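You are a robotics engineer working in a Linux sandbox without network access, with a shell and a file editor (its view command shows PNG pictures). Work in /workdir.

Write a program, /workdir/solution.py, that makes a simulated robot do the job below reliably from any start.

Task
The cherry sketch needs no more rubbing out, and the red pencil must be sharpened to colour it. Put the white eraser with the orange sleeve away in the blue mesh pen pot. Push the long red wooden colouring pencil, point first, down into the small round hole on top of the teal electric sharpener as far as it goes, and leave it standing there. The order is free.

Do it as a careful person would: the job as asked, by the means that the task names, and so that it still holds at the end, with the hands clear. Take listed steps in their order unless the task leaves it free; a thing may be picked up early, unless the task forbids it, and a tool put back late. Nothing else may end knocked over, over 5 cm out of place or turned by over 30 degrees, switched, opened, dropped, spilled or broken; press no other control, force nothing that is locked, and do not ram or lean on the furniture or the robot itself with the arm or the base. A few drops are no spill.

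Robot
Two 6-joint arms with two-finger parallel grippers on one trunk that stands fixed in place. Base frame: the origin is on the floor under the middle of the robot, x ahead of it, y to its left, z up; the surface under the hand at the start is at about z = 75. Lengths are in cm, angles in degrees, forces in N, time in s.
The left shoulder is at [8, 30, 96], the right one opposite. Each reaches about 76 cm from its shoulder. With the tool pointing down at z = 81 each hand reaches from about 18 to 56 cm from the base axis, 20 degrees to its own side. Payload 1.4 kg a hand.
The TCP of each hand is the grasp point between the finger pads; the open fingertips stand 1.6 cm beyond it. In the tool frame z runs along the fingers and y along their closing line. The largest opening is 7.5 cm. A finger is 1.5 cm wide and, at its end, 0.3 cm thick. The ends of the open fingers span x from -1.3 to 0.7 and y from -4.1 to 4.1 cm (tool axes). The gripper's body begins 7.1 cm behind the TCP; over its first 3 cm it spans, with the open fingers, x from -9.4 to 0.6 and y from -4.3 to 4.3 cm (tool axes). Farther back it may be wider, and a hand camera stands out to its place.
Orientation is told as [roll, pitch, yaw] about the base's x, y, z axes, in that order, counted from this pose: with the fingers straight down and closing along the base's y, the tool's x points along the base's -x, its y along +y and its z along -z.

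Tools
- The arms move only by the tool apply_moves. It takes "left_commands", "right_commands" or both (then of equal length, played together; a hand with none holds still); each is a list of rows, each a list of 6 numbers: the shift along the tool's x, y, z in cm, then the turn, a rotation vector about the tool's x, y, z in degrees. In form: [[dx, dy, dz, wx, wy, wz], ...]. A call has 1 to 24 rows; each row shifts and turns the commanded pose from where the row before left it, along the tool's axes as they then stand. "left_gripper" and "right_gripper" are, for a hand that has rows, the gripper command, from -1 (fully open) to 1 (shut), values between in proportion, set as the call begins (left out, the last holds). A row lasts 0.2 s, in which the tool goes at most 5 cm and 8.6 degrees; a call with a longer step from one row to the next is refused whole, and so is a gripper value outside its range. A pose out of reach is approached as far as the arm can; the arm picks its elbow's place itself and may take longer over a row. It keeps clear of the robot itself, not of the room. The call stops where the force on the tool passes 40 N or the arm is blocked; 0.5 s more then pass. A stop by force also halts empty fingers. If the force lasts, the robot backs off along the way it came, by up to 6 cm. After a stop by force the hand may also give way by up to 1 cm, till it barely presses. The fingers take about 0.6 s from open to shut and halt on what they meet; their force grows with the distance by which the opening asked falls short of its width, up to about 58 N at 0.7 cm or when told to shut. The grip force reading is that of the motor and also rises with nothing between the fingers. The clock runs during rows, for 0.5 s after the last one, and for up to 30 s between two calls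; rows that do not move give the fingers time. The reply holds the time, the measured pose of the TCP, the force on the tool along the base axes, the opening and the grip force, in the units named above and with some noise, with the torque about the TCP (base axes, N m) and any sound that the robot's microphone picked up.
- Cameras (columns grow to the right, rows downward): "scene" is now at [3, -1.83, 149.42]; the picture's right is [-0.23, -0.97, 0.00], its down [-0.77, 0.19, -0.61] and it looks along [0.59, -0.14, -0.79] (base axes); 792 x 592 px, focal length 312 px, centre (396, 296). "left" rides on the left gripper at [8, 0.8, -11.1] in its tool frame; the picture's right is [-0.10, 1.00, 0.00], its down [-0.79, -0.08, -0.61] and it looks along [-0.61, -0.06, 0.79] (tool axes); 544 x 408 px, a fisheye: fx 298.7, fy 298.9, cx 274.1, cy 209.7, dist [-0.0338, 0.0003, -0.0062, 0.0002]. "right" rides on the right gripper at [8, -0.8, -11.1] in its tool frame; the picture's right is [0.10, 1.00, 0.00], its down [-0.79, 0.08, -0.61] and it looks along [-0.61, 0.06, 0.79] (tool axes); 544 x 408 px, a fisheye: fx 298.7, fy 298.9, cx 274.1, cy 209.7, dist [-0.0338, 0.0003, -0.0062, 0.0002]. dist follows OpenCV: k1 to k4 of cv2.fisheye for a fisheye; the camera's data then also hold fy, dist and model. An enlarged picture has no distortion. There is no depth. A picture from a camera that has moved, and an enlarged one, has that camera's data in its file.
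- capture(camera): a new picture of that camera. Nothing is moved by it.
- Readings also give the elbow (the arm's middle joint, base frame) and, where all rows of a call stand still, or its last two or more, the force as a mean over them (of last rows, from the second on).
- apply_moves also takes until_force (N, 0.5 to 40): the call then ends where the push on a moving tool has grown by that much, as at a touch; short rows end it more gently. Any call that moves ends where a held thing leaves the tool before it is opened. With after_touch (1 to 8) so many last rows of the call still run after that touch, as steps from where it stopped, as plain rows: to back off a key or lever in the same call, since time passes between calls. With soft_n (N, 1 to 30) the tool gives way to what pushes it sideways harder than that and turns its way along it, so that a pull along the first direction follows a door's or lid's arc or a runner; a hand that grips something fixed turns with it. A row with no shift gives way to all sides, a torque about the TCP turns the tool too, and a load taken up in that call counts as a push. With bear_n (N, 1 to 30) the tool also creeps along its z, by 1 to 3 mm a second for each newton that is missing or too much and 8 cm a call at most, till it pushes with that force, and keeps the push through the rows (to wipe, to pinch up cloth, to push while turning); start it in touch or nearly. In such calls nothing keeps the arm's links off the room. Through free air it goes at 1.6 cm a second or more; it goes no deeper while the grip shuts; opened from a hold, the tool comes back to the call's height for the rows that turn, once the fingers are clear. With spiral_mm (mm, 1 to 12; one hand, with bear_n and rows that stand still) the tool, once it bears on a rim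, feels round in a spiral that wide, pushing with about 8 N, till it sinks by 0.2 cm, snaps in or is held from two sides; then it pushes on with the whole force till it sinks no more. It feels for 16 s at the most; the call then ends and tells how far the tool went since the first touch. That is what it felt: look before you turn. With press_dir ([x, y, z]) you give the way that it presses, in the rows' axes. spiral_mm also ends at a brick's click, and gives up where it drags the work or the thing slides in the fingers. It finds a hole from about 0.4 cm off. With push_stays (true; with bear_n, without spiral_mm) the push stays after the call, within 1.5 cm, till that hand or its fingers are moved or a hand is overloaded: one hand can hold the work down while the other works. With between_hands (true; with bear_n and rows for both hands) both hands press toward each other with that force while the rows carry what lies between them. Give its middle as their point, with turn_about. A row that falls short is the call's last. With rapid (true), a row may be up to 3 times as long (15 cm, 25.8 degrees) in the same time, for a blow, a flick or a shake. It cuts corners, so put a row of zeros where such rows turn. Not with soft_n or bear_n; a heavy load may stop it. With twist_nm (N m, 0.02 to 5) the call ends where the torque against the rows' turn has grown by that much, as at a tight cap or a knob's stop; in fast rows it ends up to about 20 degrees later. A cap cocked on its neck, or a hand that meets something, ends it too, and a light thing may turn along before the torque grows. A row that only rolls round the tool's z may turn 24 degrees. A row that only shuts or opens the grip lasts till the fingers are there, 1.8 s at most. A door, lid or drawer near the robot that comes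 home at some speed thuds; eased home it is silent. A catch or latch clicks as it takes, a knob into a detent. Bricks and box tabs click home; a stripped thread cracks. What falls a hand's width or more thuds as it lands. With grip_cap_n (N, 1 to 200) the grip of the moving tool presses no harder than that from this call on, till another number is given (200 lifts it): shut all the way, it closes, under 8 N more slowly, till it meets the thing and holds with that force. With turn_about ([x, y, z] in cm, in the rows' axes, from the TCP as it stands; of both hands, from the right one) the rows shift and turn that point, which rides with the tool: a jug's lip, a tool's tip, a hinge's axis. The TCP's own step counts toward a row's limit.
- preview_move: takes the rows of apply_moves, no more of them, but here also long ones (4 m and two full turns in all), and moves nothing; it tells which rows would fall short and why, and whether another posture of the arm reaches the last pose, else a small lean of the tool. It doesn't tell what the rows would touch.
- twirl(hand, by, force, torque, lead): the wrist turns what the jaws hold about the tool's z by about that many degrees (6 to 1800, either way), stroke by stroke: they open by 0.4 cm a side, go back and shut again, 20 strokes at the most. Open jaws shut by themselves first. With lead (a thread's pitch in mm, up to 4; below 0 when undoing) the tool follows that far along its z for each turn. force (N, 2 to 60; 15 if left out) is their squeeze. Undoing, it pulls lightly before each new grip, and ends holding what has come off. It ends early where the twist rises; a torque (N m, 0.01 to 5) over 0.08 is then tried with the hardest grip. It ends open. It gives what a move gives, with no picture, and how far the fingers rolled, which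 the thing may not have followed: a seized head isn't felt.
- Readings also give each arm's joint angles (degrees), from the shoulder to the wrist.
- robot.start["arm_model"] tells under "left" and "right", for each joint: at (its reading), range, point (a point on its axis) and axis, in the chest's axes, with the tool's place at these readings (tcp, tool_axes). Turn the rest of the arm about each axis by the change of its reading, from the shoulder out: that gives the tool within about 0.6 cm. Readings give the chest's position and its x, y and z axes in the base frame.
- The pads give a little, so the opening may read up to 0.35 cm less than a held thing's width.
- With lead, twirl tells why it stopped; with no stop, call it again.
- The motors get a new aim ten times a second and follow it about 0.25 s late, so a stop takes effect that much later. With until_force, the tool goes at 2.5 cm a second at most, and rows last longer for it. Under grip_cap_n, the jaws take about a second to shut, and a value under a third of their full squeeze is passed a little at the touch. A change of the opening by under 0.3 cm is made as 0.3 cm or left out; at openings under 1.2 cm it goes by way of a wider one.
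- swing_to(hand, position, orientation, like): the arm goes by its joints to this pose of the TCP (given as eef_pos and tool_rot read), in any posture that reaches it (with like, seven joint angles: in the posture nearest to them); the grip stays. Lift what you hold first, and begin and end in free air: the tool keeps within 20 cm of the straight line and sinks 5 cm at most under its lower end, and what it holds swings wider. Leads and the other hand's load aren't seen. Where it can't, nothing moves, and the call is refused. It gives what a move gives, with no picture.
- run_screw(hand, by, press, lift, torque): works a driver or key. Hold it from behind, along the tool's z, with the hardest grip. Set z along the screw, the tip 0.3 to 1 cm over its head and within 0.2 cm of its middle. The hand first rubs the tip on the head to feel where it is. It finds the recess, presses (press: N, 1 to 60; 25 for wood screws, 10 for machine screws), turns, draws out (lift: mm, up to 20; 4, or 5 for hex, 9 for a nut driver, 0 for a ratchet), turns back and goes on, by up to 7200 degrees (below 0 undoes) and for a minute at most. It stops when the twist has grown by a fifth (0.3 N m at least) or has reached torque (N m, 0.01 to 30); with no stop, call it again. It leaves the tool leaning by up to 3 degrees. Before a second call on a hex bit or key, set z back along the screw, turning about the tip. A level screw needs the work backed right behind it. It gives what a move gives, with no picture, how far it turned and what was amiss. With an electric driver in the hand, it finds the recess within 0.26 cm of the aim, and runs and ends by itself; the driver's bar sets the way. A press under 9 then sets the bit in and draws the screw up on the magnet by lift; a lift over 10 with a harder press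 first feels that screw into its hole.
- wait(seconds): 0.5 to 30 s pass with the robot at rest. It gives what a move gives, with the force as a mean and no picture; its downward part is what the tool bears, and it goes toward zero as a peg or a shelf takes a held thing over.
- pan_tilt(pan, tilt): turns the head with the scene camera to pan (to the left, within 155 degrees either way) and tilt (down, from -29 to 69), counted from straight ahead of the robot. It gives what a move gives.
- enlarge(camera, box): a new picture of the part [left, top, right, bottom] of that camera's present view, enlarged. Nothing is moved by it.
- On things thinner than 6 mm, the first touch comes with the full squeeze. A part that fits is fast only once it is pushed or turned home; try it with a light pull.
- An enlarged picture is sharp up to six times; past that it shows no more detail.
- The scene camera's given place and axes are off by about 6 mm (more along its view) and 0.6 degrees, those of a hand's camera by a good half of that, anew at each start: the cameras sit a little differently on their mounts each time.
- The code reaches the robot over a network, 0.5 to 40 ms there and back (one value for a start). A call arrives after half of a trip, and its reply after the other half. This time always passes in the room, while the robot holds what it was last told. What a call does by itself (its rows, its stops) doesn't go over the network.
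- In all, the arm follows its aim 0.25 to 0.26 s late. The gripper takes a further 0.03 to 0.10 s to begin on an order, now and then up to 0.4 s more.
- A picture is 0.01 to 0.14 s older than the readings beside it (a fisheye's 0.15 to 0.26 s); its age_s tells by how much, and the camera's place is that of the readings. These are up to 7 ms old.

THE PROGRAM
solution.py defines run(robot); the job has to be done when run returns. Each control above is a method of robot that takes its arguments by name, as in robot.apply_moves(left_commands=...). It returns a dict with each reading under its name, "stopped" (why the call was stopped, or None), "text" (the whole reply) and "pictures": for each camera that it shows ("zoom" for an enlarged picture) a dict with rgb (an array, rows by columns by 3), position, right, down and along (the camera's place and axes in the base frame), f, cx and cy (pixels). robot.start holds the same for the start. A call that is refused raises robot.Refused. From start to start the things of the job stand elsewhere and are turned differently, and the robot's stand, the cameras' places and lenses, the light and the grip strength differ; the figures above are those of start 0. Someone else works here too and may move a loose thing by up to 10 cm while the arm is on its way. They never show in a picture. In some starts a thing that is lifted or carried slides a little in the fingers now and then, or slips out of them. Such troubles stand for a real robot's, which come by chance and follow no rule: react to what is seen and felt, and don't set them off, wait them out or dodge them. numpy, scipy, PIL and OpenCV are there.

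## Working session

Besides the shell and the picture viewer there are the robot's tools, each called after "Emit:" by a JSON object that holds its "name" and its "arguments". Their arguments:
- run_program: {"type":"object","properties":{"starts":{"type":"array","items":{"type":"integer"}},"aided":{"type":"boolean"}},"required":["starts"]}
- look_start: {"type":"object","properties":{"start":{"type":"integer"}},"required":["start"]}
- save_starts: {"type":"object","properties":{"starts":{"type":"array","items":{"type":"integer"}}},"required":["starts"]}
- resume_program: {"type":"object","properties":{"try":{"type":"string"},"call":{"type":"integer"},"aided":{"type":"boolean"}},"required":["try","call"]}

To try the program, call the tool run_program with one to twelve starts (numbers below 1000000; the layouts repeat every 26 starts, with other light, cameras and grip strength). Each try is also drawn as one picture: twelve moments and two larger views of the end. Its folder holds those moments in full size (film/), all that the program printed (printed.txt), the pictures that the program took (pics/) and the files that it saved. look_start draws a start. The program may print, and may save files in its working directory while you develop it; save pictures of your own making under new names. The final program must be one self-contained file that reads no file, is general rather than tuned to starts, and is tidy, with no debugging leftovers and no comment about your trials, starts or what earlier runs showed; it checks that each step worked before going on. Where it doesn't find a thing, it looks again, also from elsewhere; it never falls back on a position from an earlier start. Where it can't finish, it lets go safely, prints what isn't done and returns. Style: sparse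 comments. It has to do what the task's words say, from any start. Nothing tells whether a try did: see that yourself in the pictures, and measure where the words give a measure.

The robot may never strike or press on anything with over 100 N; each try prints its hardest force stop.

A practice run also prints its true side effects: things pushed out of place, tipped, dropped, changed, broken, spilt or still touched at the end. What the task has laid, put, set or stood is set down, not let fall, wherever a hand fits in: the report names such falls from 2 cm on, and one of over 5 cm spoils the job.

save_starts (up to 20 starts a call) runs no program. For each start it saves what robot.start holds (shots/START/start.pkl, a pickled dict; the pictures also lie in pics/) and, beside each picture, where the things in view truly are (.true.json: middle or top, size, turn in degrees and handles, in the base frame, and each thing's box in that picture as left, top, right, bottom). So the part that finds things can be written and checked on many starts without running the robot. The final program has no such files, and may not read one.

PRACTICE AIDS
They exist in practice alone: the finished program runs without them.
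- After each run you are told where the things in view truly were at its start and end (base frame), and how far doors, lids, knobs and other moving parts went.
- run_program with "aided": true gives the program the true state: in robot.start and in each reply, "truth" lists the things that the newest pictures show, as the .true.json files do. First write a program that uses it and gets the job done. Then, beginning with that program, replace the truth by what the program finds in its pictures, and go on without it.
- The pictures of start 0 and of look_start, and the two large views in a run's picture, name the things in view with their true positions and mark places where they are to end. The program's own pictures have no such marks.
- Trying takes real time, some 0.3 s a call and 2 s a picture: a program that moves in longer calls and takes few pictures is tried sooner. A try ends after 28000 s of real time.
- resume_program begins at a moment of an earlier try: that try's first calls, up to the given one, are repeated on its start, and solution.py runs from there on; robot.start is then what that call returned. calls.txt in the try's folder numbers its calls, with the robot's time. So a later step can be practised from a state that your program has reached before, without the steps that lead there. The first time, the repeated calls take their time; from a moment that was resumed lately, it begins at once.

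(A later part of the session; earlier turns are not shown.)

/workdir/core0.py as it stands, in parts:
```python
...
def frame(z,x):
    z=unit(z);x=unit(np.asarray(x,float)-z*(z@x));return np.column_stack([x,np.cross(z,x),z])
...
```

Emit:
{"name": "run_program", "arguments": {"starts": [0,26,2,28], "aided": true}}

```text
start 0: the program ran to its end; ended at 19 s after 29 calls; force stops 0; side effects: none; picture: runs/005_start0/film.png
truly, at the start (base frame, cm): eraser middle [42.8, -6.6, 75.6], turned -176.0 degrees; pen pot middle [40.7, -21.3, 79.9], turned 81.0 degrees; blunt colouring pencil middle [48.4, 3.0, 75.4], turned -90.0 degrees; sharpener's mouth top [55.4, 16.0, 83.0], turned 149.0 degrees; electric pencil sharpener middle [54.5, 14.5, 80.9], turned 149.0 degrees; shavings tray middle [56.1, 17.2, 77.7], turned 149.0 degrees; felt pen cap middle [66.1, -20.1, 75.6], turned -3.0 degrees; wine felt pen cap middle [67.5, -20.3, 75.6], turned 87.0 degrees; felt pen cap middle [68.9, -20.2, 75.6], turned -3.0 degrees; felt pen middle [66.4, -14.4, 75.6], turned -3.0 degrees; felt pen cap middle [70.2, -20.1, 75.6], turned -3.0 degrees; wine felt pen middle [67.8, -14.5, 75.6], turned 87.0 degrees; felt pen cap middle [71.8, -20.3, 75.6], turned -3.0 degrees; felt pen middle [69.2, -14.4, 75.6], turned -3.0 degrees; pencil sketch of cherries middle [73.5, 23.5, 75.0], its own corners [[62.5, 30.1, 75.0], [63.5, 15.4, 75.0], [84.5, 16.9, 75.0], [83.5, 31.6, 75.0]], 100% lying open; lime felt pen cap middle [73.1, -20.4, 75.6], turned -4.0 degrees
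truly, at the end (base frame, cm): eraser middle [40.7, -20.9, 76.0], turned -171.0 degrees; pen pot middle [40.7, -21.3, 79.9], turned 81.0 degrees; blunt colouring pencil middle [48.4, 3.0, 75.4], turned -90.0 degrees; sharpener's mouth top [55.4, 16.0, 83.0], turned 149.0 degrees; electric pencil sharpener middle [54.5, 14.5, 80.9], turned 149.0 degrees; shavings tray middle [56.1, 17.2, 77.7], turned 149.0 degrees; felt pen cap middle [66.1, -20.1, 75.6], turned -3.0 degrees; wine felt pen cap middle [67.5, -20.3, 75.6], turned 87.0 degrees; felt pen middle [66.4, -14.4, 75.6], turned -3.0 degrees; felt pen cap middle [68.9, -20.2, 75.6], turned -3.0 degrees; wine felt pen middle [67.8, -14.5, 75.6], turned 87.0 degrees; felt pen cap middle [70.2, -20.1, 75.6], turned -3.0 degrees; felt pen middle [69.2, -14.4, 75.6], turned -3.0 degrees; felt pen middle [70.6, -14.4, 75.6], turned -3.0 degrees; felt pen cap middle [71.8, -20.3, 75.6], turned -3.0 degrees; felt pen middle [72.1, -14.5, 75.6], turned -3.0 degrees
truly, parts that move: left table drawer slides from 0 (shut) to 320 (open) mm: 0 at the start, 0 to 0 on the way, 0 at the end
2.2  -6.64 76.98] err [0.1  0.27 0.52] [-0.  -0.6  0.3] F [-2.8, -2.6, 2.9] w 4.5 0.0
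0 right t 7.3 cmd [42.2  -6.64 76.48] err [0.14 0.23 0.63] [-0.  -0.6  0.2] F [1.7, 1.8, 2.4] w 4.5 0.2
-0.5 right t 8.1 cmd [42.2  -6.64 75.98] err [0.1  0.24 0.62] [-0.  -0.6  0.3] F [0.2, 1.2, 1.8] w 4.5 0.2
-1 right t 8.8 cmd [42.2  -6.64 75.48] err [0.12 0.2  0.74] [-0.  -0.6  0.2] F [-0.6, -0.7, 3.6] w 4.5 0.4
shut right t 9.6 cmd [42.2  -6.64 75.98] err [0.13 0.14 0.26] [-0.1 -0.7  0. ] F [-0.2, -0.2, 1.5] w 1.76 57.8
shut right t 10.3 cmd [42.2  -6.64 75.98] err [0.13 0.14 0.25] [-0.1 -0.7  0. ] F [0.9, -0.2, 1.0] w 1.76 58.4
up right t 11.3 cmd [42.2  -6.64 80.48] err [-0.26 -0.01 -0.47] [-0.5  0.5  0.1] F [-1.9, -0.3, -4.1] w 1.76 58.2
{'name': 'eraser', 'centre': [43.1, -5.5, 91.3], 'size': [5.0, 2.1, 1.2], 'yaw': -180.0, 'tilt': 13, 'foot_top_z': [90.1, 92.4]}
 right t 13.8 cmd [ 40.17 -21.43  90.3 ] err [ 0.11  0.06 -0.21] [-0.2  0.1 -0.3] F [6.8, 2.1, 1.4] w 1.76 57.8
0.0 right t 14.9 cmd [ 40.17 -21.43  86.3 ] err [-0.1   0.01  0.37] [-0.1 -0.3 -0.1] F [0.0, 0.6, 1.4] w 1.76 58.2
{'name': 'eraser', 'centre': [40.7, -20.8, 86.0], 'size': [5.0, 2.1, 1.2], 'yaw': -169.0, 'tilt': 2, 'foot_top_z': [85.3, 86.7]} [40.7, -21.3, 79.9]
0.09999999999999999 right t 15.6 cmd [ 40.17 -21.43  86.2 ] err [-0.12 -0.01  0.35] [-0.1 -0.2 -0.1] F [-0.1, 1.1, 1.5] w 1.76 58.1
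{'name': 'eraser', 'centre': [40.7, -20.8, 85.9], 'size': [5.0, 2.1, 1.2], 'yaw': -169.0, 'tilt': 3, 'foot_top_z': [85.2, 86.6]} [40.7, -21.3, 79.9]
0.19999999999999998 right t 16.3 cmd [ 40.17 -21.43  86.1 ] err [-0.09  0.05  0.39] [-0.1 -0.2 -0.1] F [-0.3, 0.5, 1.0] w 1.76 58.1
{'name': 'eraser', 'centre': [40.7, -20.8, 85.8], 'size': [5.0, 2.1, 1.2], 'yaw': -169.0, 'tilt': 3, 'foot_top_z': [85.1, 86.5]} [40.7, -21.3, 79.9]
0.3 right t 17.1 cmd [ 40.17 -21.43  86.  ] err [0.   0.04 0.38] [-0.1 -0.2 -0.1] F [-2.0, -0.2, 1.7] w 1.76 57.7
{'name': 'eraser', 'centre': [40.8, -20.8, 85.7], 'size': [5.0, 2.1, 1.2], 'yaw': -169.0, 'tilt': 3, 'foot_top_z': [85.0, 86.4]} [40.7, -21.3, 79.9]
t_joint angles: [14.3, 14.3, 0.0, 115.9, 29.8, 90.3, 0.3]
right_elbow: [14.21, -27.91, 121.62]
right joints allow a turn about the tool's z of: [120.0, -120.0]
chest position: [0.0, -0.01, 96.0]
chest axes: [[1.0, 0.0, 0.0], [0.0, 1.0, 0.0], [0.0, 0.0, 1.0]]
head pan, tilt: [-13.5, 52.5]
heard: thud
{'name': 'eraser', 'centre': [40.7, -20.9, 76.0], 'size': [5.0, 2.1, 1.2], 'yaw': -171.0, 'tilt': 0, 'foot_top_z': [75.4, 76.6]}

start 26: the program ran to its end; ended at 19 s after 29 calls; force stops 0; side effects: none; picture: runs/005_start26/film.png
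truly, at the start (base frame, cm): eraser middle [42.8, -6.6, 75.6], turned -176.0 degrees; pen pot middle [40.7, -21.3, 79.9], turned 81.0 degrees; blunt colouring pencil middle [48.4, 3.0, 75.4], turned -90.0 degrees; sharpener's mouth top [55.4, 16.0, 83.0], turned 149.0 degrees; electric pencil sharpener middle [54.5, 14.5, 80.9], turned 149.0 degrees; felt pen cap middle [66.1, -20.1, 75.6], turned -3.0 degrees; wine felt pen cap middle [67.5, -20.3, 75.6], turned 87.0 degrees; felt pen cap middle [68.9, -20.2, 75.6], turned -3.0 degrees; felt pen middle [66.4, -14.4, 75.6], turned -3.0 degrees; felt pen cap middle [70.2, -20.1, 75.6], turned -3.0 degrees; wine felt pen middle [67.8, -14.5, 75.6], turned 87.0 degrees; felt pen cap middle [71.8, -20.3, 75.6], turned -3.0 degrees; felt pen middle [69.2, -14.4, 75.6], turned -3.0 degrees; pencil sketch of cherries middle [73.5, 23.5, 75.0], its own corners [[62.5, 30.1, 75.0], [63.5, 15.4, 75.0], [84.5, 16.9, 75.0], [83.5, 31.6, 75.0]], 100% lying open; lime felt pen cap middle [73.1, -20.4, 75.6], turned -4.0 degrees; felt pen middle [70.6, -14.4, 75.6], turned -3.0 degrees
truly, at the end (base frame, cm): eraser middle [41.1, -20.9, 76.0], turned -168.0 degrees; pen pot middle [40.7, -21.3, 79.9], turned 81.0 degrees; blunt colouring pencil middle [48.4, 3.0, 75.4], turned -90.0 degrees; sharpener's mouth top [55.4, 16.0, 83.0], turned 149.0 degrees; electric pencil sharpener middle [54.5, 14.5, 80.9], turned 149.0 degrees; felt pen cap middle [66.1, -20.1, 75.6], turned -3.0 degrees; wine felt pen cap middle [67.5, -20.3, 75.6], turned 87.0 degrees; felt pen middle [66.4, -14.4, 75.6], turned -3.0 degrees; felt pen cap middle [68.9, -20.2, 75.6], turned -3.0 degrees; wine felt pen middle [67.8, -14.5, 75.6], turned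 87.0 degrees; felt pen cap middle [70.2, -20.1, 75.6], turned -3.0 degrees; felt pen middle [69.2, -14.4, 75.6], turned -3.0 degrees; felt pen middle [70.6, -14.4, 75.6], turned -3.0 degrees; felt pen cap middle [71.8, -20.3, 75.6], turned -3.0 degrees; felt pen middle [72.1, -14.5, 75.6], turned -3.0 degrees; lime felt pen cap middle [73.1, -20.4, 75.6], turned -4.0 degrees
truly, parts that move: left table drawer slides from 0 (shut) to 320 (open) mm: 0 at the start, 0 to 0 on the way, 0 at the end
98] err [-0.08  0.15  0.32] [ 0.  -0.4  0.1] F [-6.5, -3.4, 1.8] w 4.51 0.0
0 right t 7.3 cmd [42.2  -6.64 76.48] err [-0.13  0.12  0.27] [-0.2 -0.   0.1] F [-3.8, -1.2, 2.9] w 4.51 0.0
-0.5 right t 8.0 cmd [42.2  -6.64 75.98] err [-0.01  0.17  0.39] [ 0.  -0.3  0.1] F [-3.6, -1.1, 3.3] w 4.51 0.1
-1 right t 8.7 cmd [42.2  -6.64 75.48] err [-0.    0.15  0.73] [-0.1 -0.2  0.1] F [-2.3, -1.6, 4.7] w 4.51 0.4
shut right t 9.9 cmd [42.2  -6.64 75.98] err [0.01 0.09 0.24] [-0.2 -0.1  0. ] F [-0.5, 1.1, 0.3] w 1.76 58.4
shut right t 10.6 cmd [42.2  -6.64 75.98] err [0.01 0.09 0.24] [-0.2 -0.1  0. ] F [-0.1, 0.1, 0.9] w 1.76 58.3
up right t 11.6 cmd [42.2  -6.64 80.48] err [-0.29 -0.2  -0.78] [-0.6  0.5 -0. ] F [-3.5, -0.3, -2.3] w 1.76 57.9
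{'name': 'eraser', 'centre': [43.2, -5.5, 91.1], 'size': [5.0, 2.1, 1.2], 'yaw': -179.0, 'tilt': 12, 'foot_top_z': [89.9, 92.2]}
 right t 14.0 cmd [ 40.17 -21.43  90.3 ] err [ 0.28  0.   -0.04] [-0.2 -0.3 -0.6] F [6.0, 2.4, 0.5] w 1.76 58.1
0.0 right t 14.9 cmd [ 40.17 -21.43  86.3 ] err [ 0.06 -0.1   0.54] [-0.4 -0.2 -0.2] F [0.1, 0.8, 1.6] w 1.76 58.2
{'name': 'eraser', 'centre': [41.1, -20.9, 86.2], 'size': [5.0, 2.1, 1.2], 'yaw': -168.0, 'tilt': 2, 'foot_top_z': [85.5, 86.9]} [40.7, -21.3, 79.9]
1.3333333333333333 right t 15.7 cmd [ 40.17 -21.43  84.97] err [ 0.04 -0.13  0.38] [-0.4 -0.2 -0.2] F [0.2, 0.9, 1.6] w 1.76 57.7
{'name': 'eraser', 'centre': [41.1, -20.9, 84.7], 'size': [5.0, 2.1, 1.2], 'yaw': -168.0, 'tilt': 2, 'foot_top_z': [84.0, 85.4]} [40.7, -21.3, 79.9]
2.6666666666666665 right t 16.4 cmd [ 40.17 -21.43  83.64] err [ 0.04 -0.08  0.51] [-0.4 -0.2 -0.2] F [-0.2, 1.6, 1.6] w 1.76 57.8
{'name': 'eraser', 'centre': [41.1, -20.9, 83.5], 'size': [5.0, 2.1, 1.2], 'yaw': -168.0, 'tilt': 2, 'foot_top_z': [82.8, 84.2]} [40.7, -21.3, 79.9]
4.0 right t 17.1 cmd [ 40.17 -21.43  82.3 ] err [0.04 0.   0.53] [-0.4 -0.2 -0. ] F [0.0, 0.7, 1.1] w 1.76 58.2
{'name': 'eraser', 'centre': [41.1, -20.9, 82.2], 'size': [5.0, 2.1, 1.2], 'yaw': -168.0, 'tilt': 2, 'foot_top_z': [81.5, 82.9]} [40.7, -21.3, 79.9]
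rce: 0.1
right_joint angles: [14.2, 18.2, 0.0, 120.0, 21.5, 90.4, 0.1]
right_elbow: [15.91, -27.5, 121.11]
right joints allow a turn about the tool's z of: [120.0, -120.0]
chest position: [0.01, -0.01, 96.0]
chest axes: [[1.0, 0.0, 0.0], [0.0, 1.0, 0.0], [0.0, 0.0, 1.0]]
head pan, tilt: [-4.8, 63.4]
{'name': 'eraser', 'centre': [41.1, -20.9, 76.0], 'size': [5.0, 2.1, 1.2], 'yaw': -168.0, 'tilt': 0, 'foot_top_z': [75.4, 76.6]}

start 2: the program ran to its end; ended at 20 s after 29 calls; force stops 0; side effects: none; picture: runs/005_start2/film.png
truly, at the start (base frame, cm): eraser middle [53.9, -9.8, 75.6], turned -139.0 degrees; pen pot middle [48.3, -26.3, 79.9], turned 13.0 degrees; blunt colouring pencil middle [53.4, 3.0, 75.4], turned -90.0 degrees; sharpener's mouth top [53.5, 15.4, 83.0], turned -151.0 degrees; shavings tray middle [52.9, 16.5, 77.7], turned -151.0 degrees; electric pencil sharpener middle [54.4, 13.8, 80.9], turned -151.0 degrees; felt pen cap middle [71.1, -20.1, 75.6], turned -3.0 degrees; wine felt pen cap middle [72.5, -20.3, 75.6], turned 87.0 degrees; felt pen cap middle [73.9, -20.2, 75.6], turned -3.0 degrees; felt pen middle [71.4, -14.4, 75.6], turned -3.0 degrees; felt pen cap middle [75.2, -20.1, 75.6], turned -3.0 degrees; wine felt pen middle [72.8, -14.5, 75.6], turned 87.0 degrees; felt pen cap middle [76.8, -20.3, 75.6], turned -3.0 degrees; felt pen middle [74.2, -14.4, 75.6], turned -3.0 degrees; pencil sketch of cherries middle [78.5, 23.5, 75.0], its own corners [[67.5, 30.1, 75.0], [68.5, 15.4, 75.0], [89.5, 16.9, 75.0], [88.5, 31.6, 75.0]], 100% lying open; lime felt pen cap middle [78.1, -20.4, 75.6], turned -4.0 degrees
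truly, at the end (base frame, cm): eraser middle [48.3, -26.1, 76.0], turned -173.0 degrees; pen pot middle [48.3, -26.3, 79.9], turned 13.0 degrees; blunt colouring pencil middle [53.4, 3.0, 75.4], turned -90.0 degrees; sharpener's mouth top [53.5, 15.4, 83.0], turned -151.0 degrees; shavings tray middle [52.9, 16.5, 77.7], turned -151.0 degrees; electric pencil sharpener middle [54.4, 13.8, 80.9], turned -151.0 degrees; felt pen cap middle [71.1, -20.1, 75.6], turned -3.0 degrees; wine felt pen cap middle [72.5, -20.3, 75.6], turned 87.0 degrees; felt pen cap middle [73.9, -20.2, 75.6], turned -3.0 degrees; felt pen middle [71.4, -14.4, 75.6], turned -3.0 degrees; felt pen cap middle [75.2, -20.1, 75.6], turned -3.0 degrees; wine felt pen middle [72.8, -14.5, 75.6], turned 87.0 degrees; felt pen middle [74.2, -14.4, 75.6], turned -3.0 degrees; felt pen cap middle [76.8, -20.3, 75.6], turned -3.0 degrees; felt pen middle [75.6, -14.4, 75.6], turned -3.0 degrees; lime felt pen cap middle [78.1, -20.4, 75.6], turned -4.0 degrees
truly, parts that move: left table drawer slides from 0 (shut) to 320 (open) mm: 0 at the start, 0 to 0 on the way, 0 at the end
98] err [0.28 0.03 0.8 ] [ 0.7 -0.5 -0.2] F [-1.3, 0.2, 2.8] w 4.51 0.0
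0 right t 7.4 cmd [ 53.45 -10.19  76.48] err [0.23 0.02 0.81] [ 0.6 -0.5 -0.3] F [0.4, 0.6, 1.4] w 4.51 0.1
-0.5 right t 8.2 cmd [ 53.45 -10.19  75.98] err [0.22 0.03 0.9 ] [ 0.6 -0.4 -0.2] F [-2.5, -1.8, 4.0] w 4.51 0.1
-1 right t 8.9 cmd [ 53.45 -10.19  75.48] err [0.22 0.03 1.36] [ 0.6 -0.4 -0.2] F [-2.8, -1.7, 4.5] w 4.51 0.0
shut right t 10.1 cmd [ 53.45 -10.19  75.98] err [-0.06  0.37  0.85] [ 1.1  0.  -0.1] F [-6.2, -2.3, 2.2] w 1.8 52.0
shut right t 10.8 cmd [ 53.45 -10.19  75.98] err [-0.06  0.36  0.85] [ 1.1  0.  -0.1] F [-5.4, -2.4, 2.4] w 1.8 52.5
up right t 11.7 cmd [ 53.45 -10.19  80.48] err [-0.68 -0.07 -1.3 ] [ 0.   1.9 -0.1] F [-0.6, -0.3, -2.9] w 1.8 51.9
{'name': 'eraser', 'centre': [53.8, -9.7, 89.7], 'size': [5.0, 2.1, 1.2], 'yaw': -138.0, 'tilt': 11, 'foot_top_z': [88.6, 90.7]}
 right t 14.4 cmd [ 47.75 -26.35  90.3 ] err [ 0.17  0.16 -0.38] [0.1 0.4 0.4] F [4.3, 1.8, -2.0] w 1.79 52.4
0.0 right t 15.3 cmd [ 47.75 -26.35  86.3 ] err [0.21 0.16 0.64] [ 0.1 -0.5  0.4] F [-2.9, -0.6, 1.5] w 1.79 51.5
{'name': 'eraser', 'centre': [48.4, -26.1, 85.8], 'size': [5.0, 2.1, 1.2], 'yaw': -173.0, 'tilt': 1, 'foot_top_z': [85.2, 86.5]} [48.3, -26.3, 79.9]
0.8333333333333334 right t 16.0 cmd [ 47.75 -26.35  85.47] err [0.12 0.15 0.57] [ 0.1 -0.3  0.3] F [0.8, 0.9, 1.7] w 1.79 51.7
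{'name': 'eraser', 'centre': [48.3, -26.1, 84.9], 'size': [5.0, 2.1, 1.2], 'yaw': -173.0, 'tilt': 2, 'foot_top_z': [84.3, 85.6]} [48.3, -26.3, 79.9]
1.6666666666666667 right t 16.7 cmd [ 47.75 -26.35  84.64] err [0.11 0.13 0.56] [ 0.1 -0.3  0.3] F [0.0, 0.2, 2.1] w 1.79 51.9
{'name': 'eraser', 'centre': [48.3, -26.1, 84.1], 'size': [5.0, 2.1, 1.2], 'yaw': -173.0, 'tilt': 2, 'foot_top_z': [83.5, 84.8]} [48.3, -26.3, 79.9]
2.5 right t 17.4 cmd [ 47.75 -26.35  83.8 ] err [0.11 0.14 0.61] [ 0.1 -0.3  0.3] F [-0.7, 0.3, 1.0] w 1.79 52.2
{'name': 'eraser', 'centre': [48.3, -26.1, 83.3], 'size': [5.0, 2.1, 1.2], 'yaw': -173.0, 'tilt': 2, 'foot_top_z': [82.6, 84.0]} [48.3, -26.3, 79.9]
e: 0.2
right_joint angles: [5.1, 29.2, 0.0, 99.3, 31.1, 89.8, -0.2]
right_elbow: [20.81, -28.71, 119.0]
right joints allow a turn about the tool's z of: [120.0, -120.0]
chest position: [-0.01, -0.01, 96.01]
chest axes: [[1.0, 0.0, 0.0], [0.0, 1.0, 0.0], [0.0, 0.0, 1.0]]
head pan, tilt: [-10.8, 51.0]
{'name': 'eraser', 'centre': [48.3, -26.1, 76.0], 'size': [5.0, 2.1, 1.2], 'yaw': -173.0, 'tilt': 0, 'foot_top_z': [75.4, 76.6]}

start 28: the program ran to its end; ended at 20 s after 29 calls; force stops 0; side effects: none; picture: runs/005_start28/film.png
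truly, at the start (base frame, cm): eraser middle [53.9, -9.8, 75.6], turned -139.0 degrees; pen pot middle [48.3, -26.3, 79.9], turned 13.0 degrees; blunt colouring pencil middle [53.4, 3.0, 75.4], turned -90.0 degrees; sharpener's mouth top [53.5, 15.4, 83.0], turned -151.0 degrees; shavings tray middle [52.9, 16.5, 77.7], turned -151.0 degrees; electric pencil sharpener middle [54.4, 13.8, 80.9], turned -151.0 degrees; felt pen cap middle [71.1, -20.1, 75.6], turned -3.0 degrees; wine felt pen cap middle [72.5, -20.3, 75.6], turned 87.0 degrees; felt pen cap middle [73.9, -20.2, 75.6], turned -3.0 degrees; felt pen middle [71.4, -14.4, 75.6], turned -3.0 degrees; felt pen cap middle [75.2, -20.1, 75.6], turned -3.0 degrees; wine felt pen middle [72.8, -14.5, 75.6], turned 87.0 degrees; felt pen cap middle [76.8, -20.3, 75.6], turned -3.0 degrees; felt pen middle [74.2, -14.4, 75.6], turned -3.0 degrees; pencil sketch of cherries middle [78.5, 23.5, 75.0], its own corners [[67.5, 30.1, 75.0], [68.5, 15.4, 75.0], [89.5, 16.9, 75.0], [88.5, 31.6, 75.0]], 100% lying open; lime felt pen cap middle [78.1, -20.4, 75.6], turned -4.0 degrees
truly, at the end (base frame, cm): eraser middle [48.0, -26.3, 76.0], turned -174.0 degrees; pen pot middle [47.9, -26.2, 79.9], turned 12.0 degrees; blunt colouring pencil middle [53.4, 3.0, 75.4], turned -90.0 degrees; sharpener's mouth top [53.5, 15.4, 83.0], turned -151.0 degrees; shavings tray middle [52.9, 16.5, 77.7], turned -151.0 degrees; electric pencil sharpener middle [54.4, 13.8, 80.9], turned -151.0 degrees; felt pen cap middle [71.1, -20.1, 75.6], turned -3.0 degrees; wine felt pen cap middle [72.5, -20.3, 75.6], turned 87.0 degrees; felt pen cap middle [73.9, -20.2, 75.6], turned -3.0 degrees; felt pen middle [71.4, -14.4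, 75.6], turned -3.0 degrees; felt pen cap middle [75.2, -20.1, 75.6], turned -3.0 degrees; wine felt pen middle [72.8, -14.5, 75.6], turned 87.0 degrees; felt pen middle [74.2, -14.4, 75.6], turned -3.0 degrees; felt pen cap middle [76.8, -20.3, 75.6], turned -3.0 degrees; felt pen middle [75.6, -14.4, 75.6], turned -3.0 degrees; lime felt pen cap middle [78.1, -20.4, 75.6], turned -4.0 degrees
truly, parts that move: left table drawer slides from 0 (shut) to 320 (open) mm: 0 at the start, 0 to 0 on the way, 0 at the end
6.98] err [0.29 0.12 0.86] [ 0.7 -0.5 -0.3] F [0.1, 0.0, 1.6] w 4.51 0.1
0 right t 7.6 cmd [ 53.45 -10.19  76.48] err [0.31 0.09 0.85] [ 0.7 -0.5 -0.3] F [-4.1, -1.0, 2.5] w 4.51 0.0
-0.5 right t 8.3 cmd [ 53.45 -10.19  75.98] err [0.32 0.13 0.92] [ 0.7 -0.6 -0.2] F [1.3, -0.2, 3.6] w 4.51 0.1
-1 right t 9.1 cmd [ 53.45 -10.19  75.48] err [0.32 0.15 1.41] [ 0.7 -0.6 -0.2] F [2.3, 0.9, 3.9] w 4.51 0.0
shut right t 10.4 cmd [ 53.45 -10.19  75.98] err [0.38 0.22 0.9 ] [ 0.8 -0.8 -0.1] F [-1.1, -1.9, 2.0] w 1.78 52.1
shut right t 11.1 cmd [ 53.45 -10.19  75.98] err [0.38 0.22 0.9 ] [ 0.8 -0.8 -0.1] F [-1.0, -0.1, 1.3] w 1.78 52.0
up right t 12.0 cmd [ 53.45 -10.19  80.48] err [-0.45 -0.21 -1.12] [-0.2  1.5 -0.1] F [-0.3, -1.1, -3.0] w 1.78 51.7
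{'name': 'eraser', 'centre': [53.8, -10.0, 89.2], 'size': [5.0, 2.1, 1.2], 'yaw': -137.0, 'tilt': 11, 'foot_top_z': [88.1, 90.2]}
 right t 14.8 cmd [ 47.75 -26.35  90.3 ] err [ 0.1   0.17 -0.44] [-0.   0.4  0.3] F [4.4, 0.1, -0.3] w 1.78 51.8
0.0 right t 15.8 cmd [ 47.75 -26.35  86.3 ] err [0.17 0.13 0.58] [ 0.  -0.5  0.3] F [-2.5, 0.3, 2.6] w 1.78 52.5
{'name': 'eraser', 'centre': [48.2, -26.1, 85.7], 'size': [5.0, 2.1, 1.2], 'yaw': -173.0, 'tilt': 2, 'foot_top_z': [85.0, 86.4]} [48.3, -26.3, 79.9]
1.8333333333333333 right t 16.6 cmd [ 47.75 -26.35  84.47] err [0.03 0.1  0.41] [ 0.  -0.2  0.3] F [1.4, 0.1, 2.4] w 1.78 51.7
{'name': 'eraser', 'centre': [48.0, -26.2, 83.7], 'size': [5.0, 2.1, 1.2], 'yaw': -173.0, 'tilt': 2, 'foot_top_z': [83.0, 84.4]} [48.3, -26.3, 79.9]
3.6666666666666665 right t 17.3 cmd [ 47.75 -26.35  82.64] err [0.06 0.1  0.4 ] [ 0.  -0.2  0.3] F [1.7, 1.5, 2.0] w 1.78 51.9
{'name': 'eraser', 'centre': [48.1, -26.2, 81.9], 'size': [5.0, 2.1, 1.2], 'yaw': -173.0, 'tilt': 2, 'foot_top_z': [81.2, 82.6]} [48.3, -26.3, 79.9]
5.5 right t 18.0 cmd [ 47.75 -26.35  80.8 ] err [0.13 0.14 0.51] [ 0.  -0.5  0.3] F [-2.2, 0.1, 3.1] w 1.78 51.4
{'name': 'eraser', 'centre': [48.2, -26.2, 80.2], 'size': [5.0, 2.1, 1.2], 'yaw': -173.0, 'tilt': 2, 'foot_top_z': [79.5, 80.9]} [48.1, -26.2, 79.9]
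0
right_joint angles: [5.0, 32.3, 0.0, 102.3, 24.5, 89.8, -0.3]
right_elbow: [22.11, -28.62, 118.28]
right joints allow a turn about the tool's z of: [120.0, -120.0]
chest position: [-0.02, 0.0, 96.0]
chest axes: [[1.0, 0.0, 0.0001], [0.0, 1.0, 0.0], [-0.0001, 0.0, 1.0]]
head pan, tilt: [-2.5, 45.6]
{'name': 'eraser', 'centre': [48.0, -26.3, 76.0], 'size': [5.0, 2.1, 1.2], 'yaw': -174.0, 'tilt': 0, 'foot_top_z': [75.4, 76.6]}
```

```bash
cd /workdir; mkdir -p src; cat > src/a_geom.py <<'E'
"""Puts the eraser in the pen pot and stands the red pencil in the sharpener.

Lengths are in cm. A pose is a pair (TCP position, matrix whose columns are the tool's axes).
"""
from collections import namedtuple

import cv2
import numpy as np
from scipy.optimize import least_squares
from scipy.spatial.distance import cdist
from scipy.spatial.transform import Rotation

SIDE = {"left": 1, "right": -1}
OTHER = {"left": "right", "right": "left"}
UP = np.array([0.0, 0.0, 1.0])
FLAT = np.array([1.0, 1.0, 0.0])
DESK = 75.0
FINGERTIP = np.array([0.0, 0.0, 1.6])
FULL_OPENING = 7.5

PENCIL_LENGTH, PENCIL_WIDTH, PENCIL_CONE = 17.1, 0.75, 1.7
ERASER_SIZE = (5.0, 2.1, 1.2)
POT_RADIUS, POT_HEIGHT = 4.0, 9.8
FUNNEL_RADIUS, SHARPENER_HEIGHT, BORE_DEPTH = 1.0, 11.8, 3.8


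class Trouble(Exception):
    """A step did not work and has to be tried anew."""


# ---------------------------------------------------------------- geometry

def unit(v):
    v = np.asarray(v, float)
    return v / np.linalg.norm(v, axis=-1, keepdims=True)


def norm(v):
    return np.linalg.norm(v, axis=-1)


def heading(degrees):
    a = np.radians(degrees)
    return np.stack([np.cos(a), np.sin(a), np.zeros_like(a)], -1)


def turn(axis, degrees):
    return Rotation.from_rotvec(np.asarray(axis) * np.radians(degrees)[..., None]).as_matrix()


def turn_between(a, b):
    return Rotation.align_vectors([b], [a])[0].as_matrix()


def angle(a, b):
    return np.degrees(np.arccos(np.clip(np.sum(unit(a) * unit(b), -1), -1, 1)))


def turn_size(a, b):
    return np.degrees(Rotation.from_matrix(a.T @ b).magnitude())


def axes(x, z):
    z = unit(z)
    x = unit(x - z * np.sum(x * z, -1, keepdims=True))
    return np.stack([x, np.cross(z, x), z], -1)


def leaning(camera_side, lean):
    """Tool axes with a level closing line, the fingers leaning away from the camera's side."""
    a = np.radians(lean)[..., None]
    return axes(camera_side * np.cos(a) - UP * np.sin(a), -UP * np.cos(a) - camera_side * np.sin(a))


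def grid(*values):
    return [g.ravel() for g in np.meshgrid(*values, indexing="ij")]


def carried(axes_, vectors):
    return np.einsum("...ij,...j->...i", axes_, vectors)


# ---------------------------------------------------------------- arm model

X, Y, Z = np.eye(3)
JOINT_LOW = np.array([-145.0, -88, 2, -88, -88, -118])
JOINT_HIGH = np.array([145.0, 118, 175, 88, 88, 118])
UPPER_ARM, FOREARM, WRIST_LINK = 26.4, np.array([-6.0, 0, 24.5]), 7.4
WRIST_TO_TCP = np.array([4.4, 0, 16.63])


def shoulder(hand):
    return np.array([6.0, 30.0 * SIDE[hand], 96.0])


def chain(hand, q):
    """The TCP pose at joint angles q, and the centres of balls that cover the arm's links."""
    r = turn(Z, q[..., 0])
    root = shoulder(hand) + 2 * r[..., 0]
    r = r @ turn(Y, q[..., 1])
    elbow = root + UPPER_ARM * r[..., 2]
    r = r @ turn(Y, q[..., 2])
    pitch = elbow + r @ FOREARM
    r = r @ turn(Y, q[..., 3])
    wrist = pitch + WRIST_LINK * r[..., 2]
    balls = [elbow + (pitch - elbow) * t for t in (0, 0.25, 0.5, 0.75, 1)] + [wrist, wrist - 6 * r[..., 0]]
    r = r @ turn(X, q[..., 4]) @ turn(Z, q[..., 5])
    return wrist + r @ WRIST_TO_TCP, r, np.stack(balls, -2)


def joints(hand, p, r):
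    """Joint angles for poses, and the degrees to spare before a limit or the stretched elbow."""
    w = p - r @ WRIST_TO_TCP - shoulder(hand)
    yaw = np.degrees(np.arctan2(w[..., 1], w[..., 0]))
    m = turn(Z, -yaw) @ r
    pitch = (np.arctan2(m[..., 0, 2], m[..., 2, 2]) + 1) % (2 * np.pi) - 1
    out = np.hypot(w[..., 0], w[..., 1]) - 2 - WRIST_LINK * np.sin(pitch)
    high = w[..., 2] - WRIST_LINK * np.cos(pitch)
    fore = norm(FOREARM)
    cos = (out ** 2 + high ** 2 - UPPER_ARM ** 2 - fore ** 2) / (2 * UPPER_ARM * fore)
    bend = np.arccos(np.clip(cos, -1, 1))
    lift = np.arctan2(out, high) - np.arctan2(fore * np.sin(bend), UPPER_ARM + fore * np.cos(bend))
    elbow = bend + np.arctan2(-FOREARM[0], FOREARM[2])
    rest = [lift, elbow, pitch - lift - elbow, -np.arcsin(np.clip(m[..., 1, 2], -1, 1)),
            np.arctan2(m[..., 1, 0], m[..., 1, 1])]
    q = np.stack([yaw, *np.degrees(rest)], -1)
    spare = np.minimum(q - JOINT_LOW, JOINT_HIGH - q).min(-1)
    spare = np.minimum(spare, 78 - np.abs(q[..., 4]))
    return q, np.minimum(spare, 0.6 * (np.degrees(bend) - 10))


def hand_balls(hand, opening):
    """Rows of x, y, z and radius in the tool frame. The first FINGER_BALLS rows are the fingers."""
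    balls = []
    for depth in (0.2, 1, 2, 3, 4, 5, 6, 7.5):
        radius = min(0.15 + 0.025 * depth + 0.02 * depth ** 2, 1.35)
        back = -0.7 - 0.85 * depth if depth < 7 else -9.4
        balls += [[x, side * (opening / 2 + radius), FINGERTIP[2] - depth, radius]
                  for x in np.linspace(0.6 - radius, back + radius, 4) for side in (-1, 1)]
    balls += [[x, y, -8.6, 1.8] for x in (-8, -4.4, -0.8) for y in (-3, 0, 3)]
    balls += [[-4.4, 0, z, 3.2] for z in (-11.5, -14.5)]
    balls += [[x, 0.4 * SIDE[hand], -12.2, 0.8] for x in (0, 2, 4, 6)]
    return np.array(balls + [[8.5, 0.8 * SIDE[hand], -11.8, 1.5]])


FINGER_BALLS = 64
LINK_RADII = np.array([6.0, 4.5, 4, 4, 4.5, 4, 4])


def arm_balls(hand, q, opening, load=None):
    """Centres and radii of the balls of hand, links and load in the base frame."""
    p, r, links = chain(hand, q)
    balls = hand_balls(hand, opening)
    if load is not None:
        balls = np.vstack([balls, load])
    centres = p[..., None, :] + np.einsum("...ij,kj->...ki", r, balls[:, :3])
    return np.concatenate([centres, links], -2), np.concatenate([balls[:, 3], LINK_RADII])


def ball_gap(a, b):
    return (cdist(a[0], b[0]) - a[1][:, None] - b[1]).min()


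def outside(*excess):
    """Distance to a solid, given how far a point lies beyond each of its faces."""
    e = np.stack(excess, -1)
    return norm(np.maximum(e, 0)) + np.minimum(e.max(-1), 0)


def drum_distance(points, centre, radius, height):
    return outside(norm((points - centre) * FLAT) - radius, points[..., 2] - DESK - height)
E
cat > ho.py <<'E'
exec(open('src/a_geom.py').read())
import time
def grip_axes(u,roll,a):
    # u: towards the point; a: angle of the point from tool x towards tool z
    down=unit(-UP+u*u[...,2:]);n=carried(turn(u,roll),down);a=np.radians(a)[...,None]
    return axes(u*np.cos(a)-n*np.sin(a),u*np.sin(a)+n*np.cos(a))
t=time.time()
for a1 in (-15,-30,200):
 for P in ([48,3,92],[48,3,86]):
  P=np.array(P,float)
  az,dip,r1,dr=grid(np.arange(0,360,15.),np.arange(-45,76,15.),np.arange(-180,180,15.),np.array([-120,-105,-90,-75,-60,60,75,90,105,120.]))
  u=heading(az)*np.cos(np.radians(dip))[:,None]-UP*np.sin(np.radians(dip))[:,None]
  R1=grip_axes(u,r1,np.full(len(u),a1));R2=grip_axes(u,r1+dr,np.full(len(u),35))
  p1=P+u*3.2-R1@[0,0,1.2];p2=P-u*3.2+R2@[0,0,.5]
  q1,s1=joints('right',p1,R1);q2,s2=joints('left',p2,R2);s=np.minimum(s1,s2)
  k=np.nonzero(s>8)[0];out=[]
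  for i in k:
    A=arm_balls('right',q1[i],3);B=arm_balls('left',q2[i],4)
    g=ball_gap(A,B);low=min((A[0][:,2]-A[1]).min(),(B[0][:,2]-B[1]).min())
    if g>2: out.append((round(s[i]),az[i],dip[i],r1[i],dr[i],round(g,1),round(low,1),q1[i].round(),q2[i].round()))
  out.sort(key=lambda o:-o[0]-3*min(o[6]-P[2],-2));print(a1,P,len(k),len(out),time.time()-t)
  for o in out[:5]: print('  ',*o)
E
python3 ho.py
```

```text
-15 [48.  3. 92.] 712 711 0.5119762420654297
   54 255.0 45.0 15.0 60.0 3.0 87.3 [ 30.  22. 117. -17. -24. -26.] [-24.  16. 116.  -8.   8. -50.]
   48 255.0 30.0 30.0 60.0 3.0 89.1 [ 39.  20. 113.  -7.   1. -32.] [-17.  23. 126. -40.  28. -56.]
   47 255.0 30.0 15.0 60.0 3.0 89.4 [ 33.  23. 102.   9. -16. -33.] [-19.  19. 121. -20.  19. -61.]
   47 255.0 30.0 15.0 75.0 2.7 89.4 [ 33.  23. 102.   9. -16. -33.] [-17.  23. 126. -40.  28. -56.]
   53 255.0 45.0 15.0 75.0 2.7 87.3 [ 30.  22. 117. -17. -24. -26.] [-21.  17. 122. -24.  19. -42.]
-15 [48.  3. 86.] 643 643 0.981764554977417
   50 255.0 30.0 15.0 60.0 3.0 83.4 [ 33.  30. 108.  -3. -16. -33.] [-19.  28. 125. -33.  19. -61.]
   48 240.0 30.0 0.0 60.0 3.0 83.8 [ 32.  31. 103.   4. -19. -21.] [-18.  32. 108.  -4.  26. -54.]
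   54 255.0 45.0 15.0 60.0 3.0 81.3 [ 30.  31. 121. -30. -24. -26.] [-24.  24. 121. -21.   8. -50.]
   52 240.0 45.0 0.0 75.0 2.7 81.4 [ 30.  31. 118. -26. -26. -16.] [-20.  28. 114. -15.  23. -39.]
   51 240.0 45.0 15.0 60.0 3.0 81.3 [ 36.  30. 124. -35.  -6. -15.] [-20.  28. 114. -15.  23. -39.]
-30 [48.  3. 92.] 472 472 1.3405563831329346
   51 255.0 30.0 15.0 60.0 3.7 88.0 [ 30.  21. 117. -16. -27. -30.] [-19.  19. 121. -20.  19. -61.]
   44 255.0 15.0 15.0 60.0 3.7 90.0 [ 33.  22. 102.  11. -18. -37.] [-16.  25. 125. -36.  29. -74.]
   48 255.0 30.0 15.0 75.0 3.5 88.0 [ 30.  21. 117. -16. -27. -30.] [-17.  23. 126. -40.  28. -56.]
   47 240.0 30.0 0.0 60.0 3.7 88.0 [ 29.  21. 115. -12. -26. -16.] [-18.  25. 102.   8.  26. -54.]
   48 255.0 30.0 30.0 60.0 3.7 87.6 [ 35.  19. 126. -32. -11. -33.] [-17.  23. 126. -40.  28. -56.]
-30 [48.  3. 86.] 425 425 1.68231201171875
   50 240.0 30.0 0.0 60.0 3.7 82.0 [ 29.  29. 119. -25. -26. -16.] [-18.  32. 108.  -4.  26. -54.]
   50 255.0 30.0 15.0 60.0 3.7 82.0 [ 30.  30. 121. -29. -27. -30.] [-19.  28. 125. -33.  19. -61.]
   42 240.0 15.0 -15.0 60.0 3.7 83.7 [ 27.  36.  93.  16. -35. -20.] [-15.  38.  97.  12.  33. -65.]
   41 255.0 15.0 0.0 60.0 3.7 83.8 [ 28.  35.  94.  17. -31. -37.] [-17.  31. 121. -25.  25. -77.]
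   39 255.0 15.0 0.0 75.0 3.5 84.0 [ 28.  35.  94.  17. -31. -37.] [-16.  36. 127. -49.  29. -74.]
200 [48.  3. 92.] 87 87 1.8286242485046387
   21 300.0 15.0 -150.0 -120.0 4.4 89.1 [ 19.  40.  83.  30. -38.  87.] [-37.  24. 143. -67. -33. -83.]
   18 300.0 15.0 -165.0 -120.0 4.4 90.0 [ 19.  54.  53.  63. -37.  82.] [ -37.   16.  138.  -39.  -32. -100.]
   17 285.0 15.0 -165.0 -120.0 4.4 90.0 [ 20.  39.  81.  40. -33. 101.] [-29.  17. 139. -44. -11. -90.]
   16 285.0 15.0 -180.0 -105.0 4.5 90.0 [ 20.  55.  50.  72. -35.  96.] [-29.  17. 139. -44. -11. -90.]
   18 300.0 15.0 -165.0 -105.0 4.5 89.2 [ 19.  54.  53.  63. -37.  82.] [-37.  24. 143. -67. -33. -83.]
200 [48.  3. 86.] 73 73 1.9683709144592285
   21 285.0 15.0 -180.0 -105.0 4.5 84.0 [ 20.  57.  59.  60. -35.  96.] [-29.  31. 140. -60. -11. -90.]
   18 300.0 15.0 -165.0 -120.0 4.4 84.0 [ 19.  57.  61.  52. -37.  82.] [ -37.   30.  140.  -55.  -32. -100.]
   18 285.0 15.0 -180.0 -120.0 4.4 83.8 [ 20.  57.  59.  60. -35.  96.] [ -28.   24.  135.  -35.   -9. -100.]
   17 285.0 15.0 -165.0 -120.0 4.4 84.0 [ 20.  44.  87.  29. -33. 101.] [-29.  31. 140. -60. -11. -90.]
   23 285.0 30.0 -180.0 -120.0 4.4 81.4 [ 17.  61.  63.  53. -50.  93.] [-32.  21. 126. -14. -18. -94.]
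```

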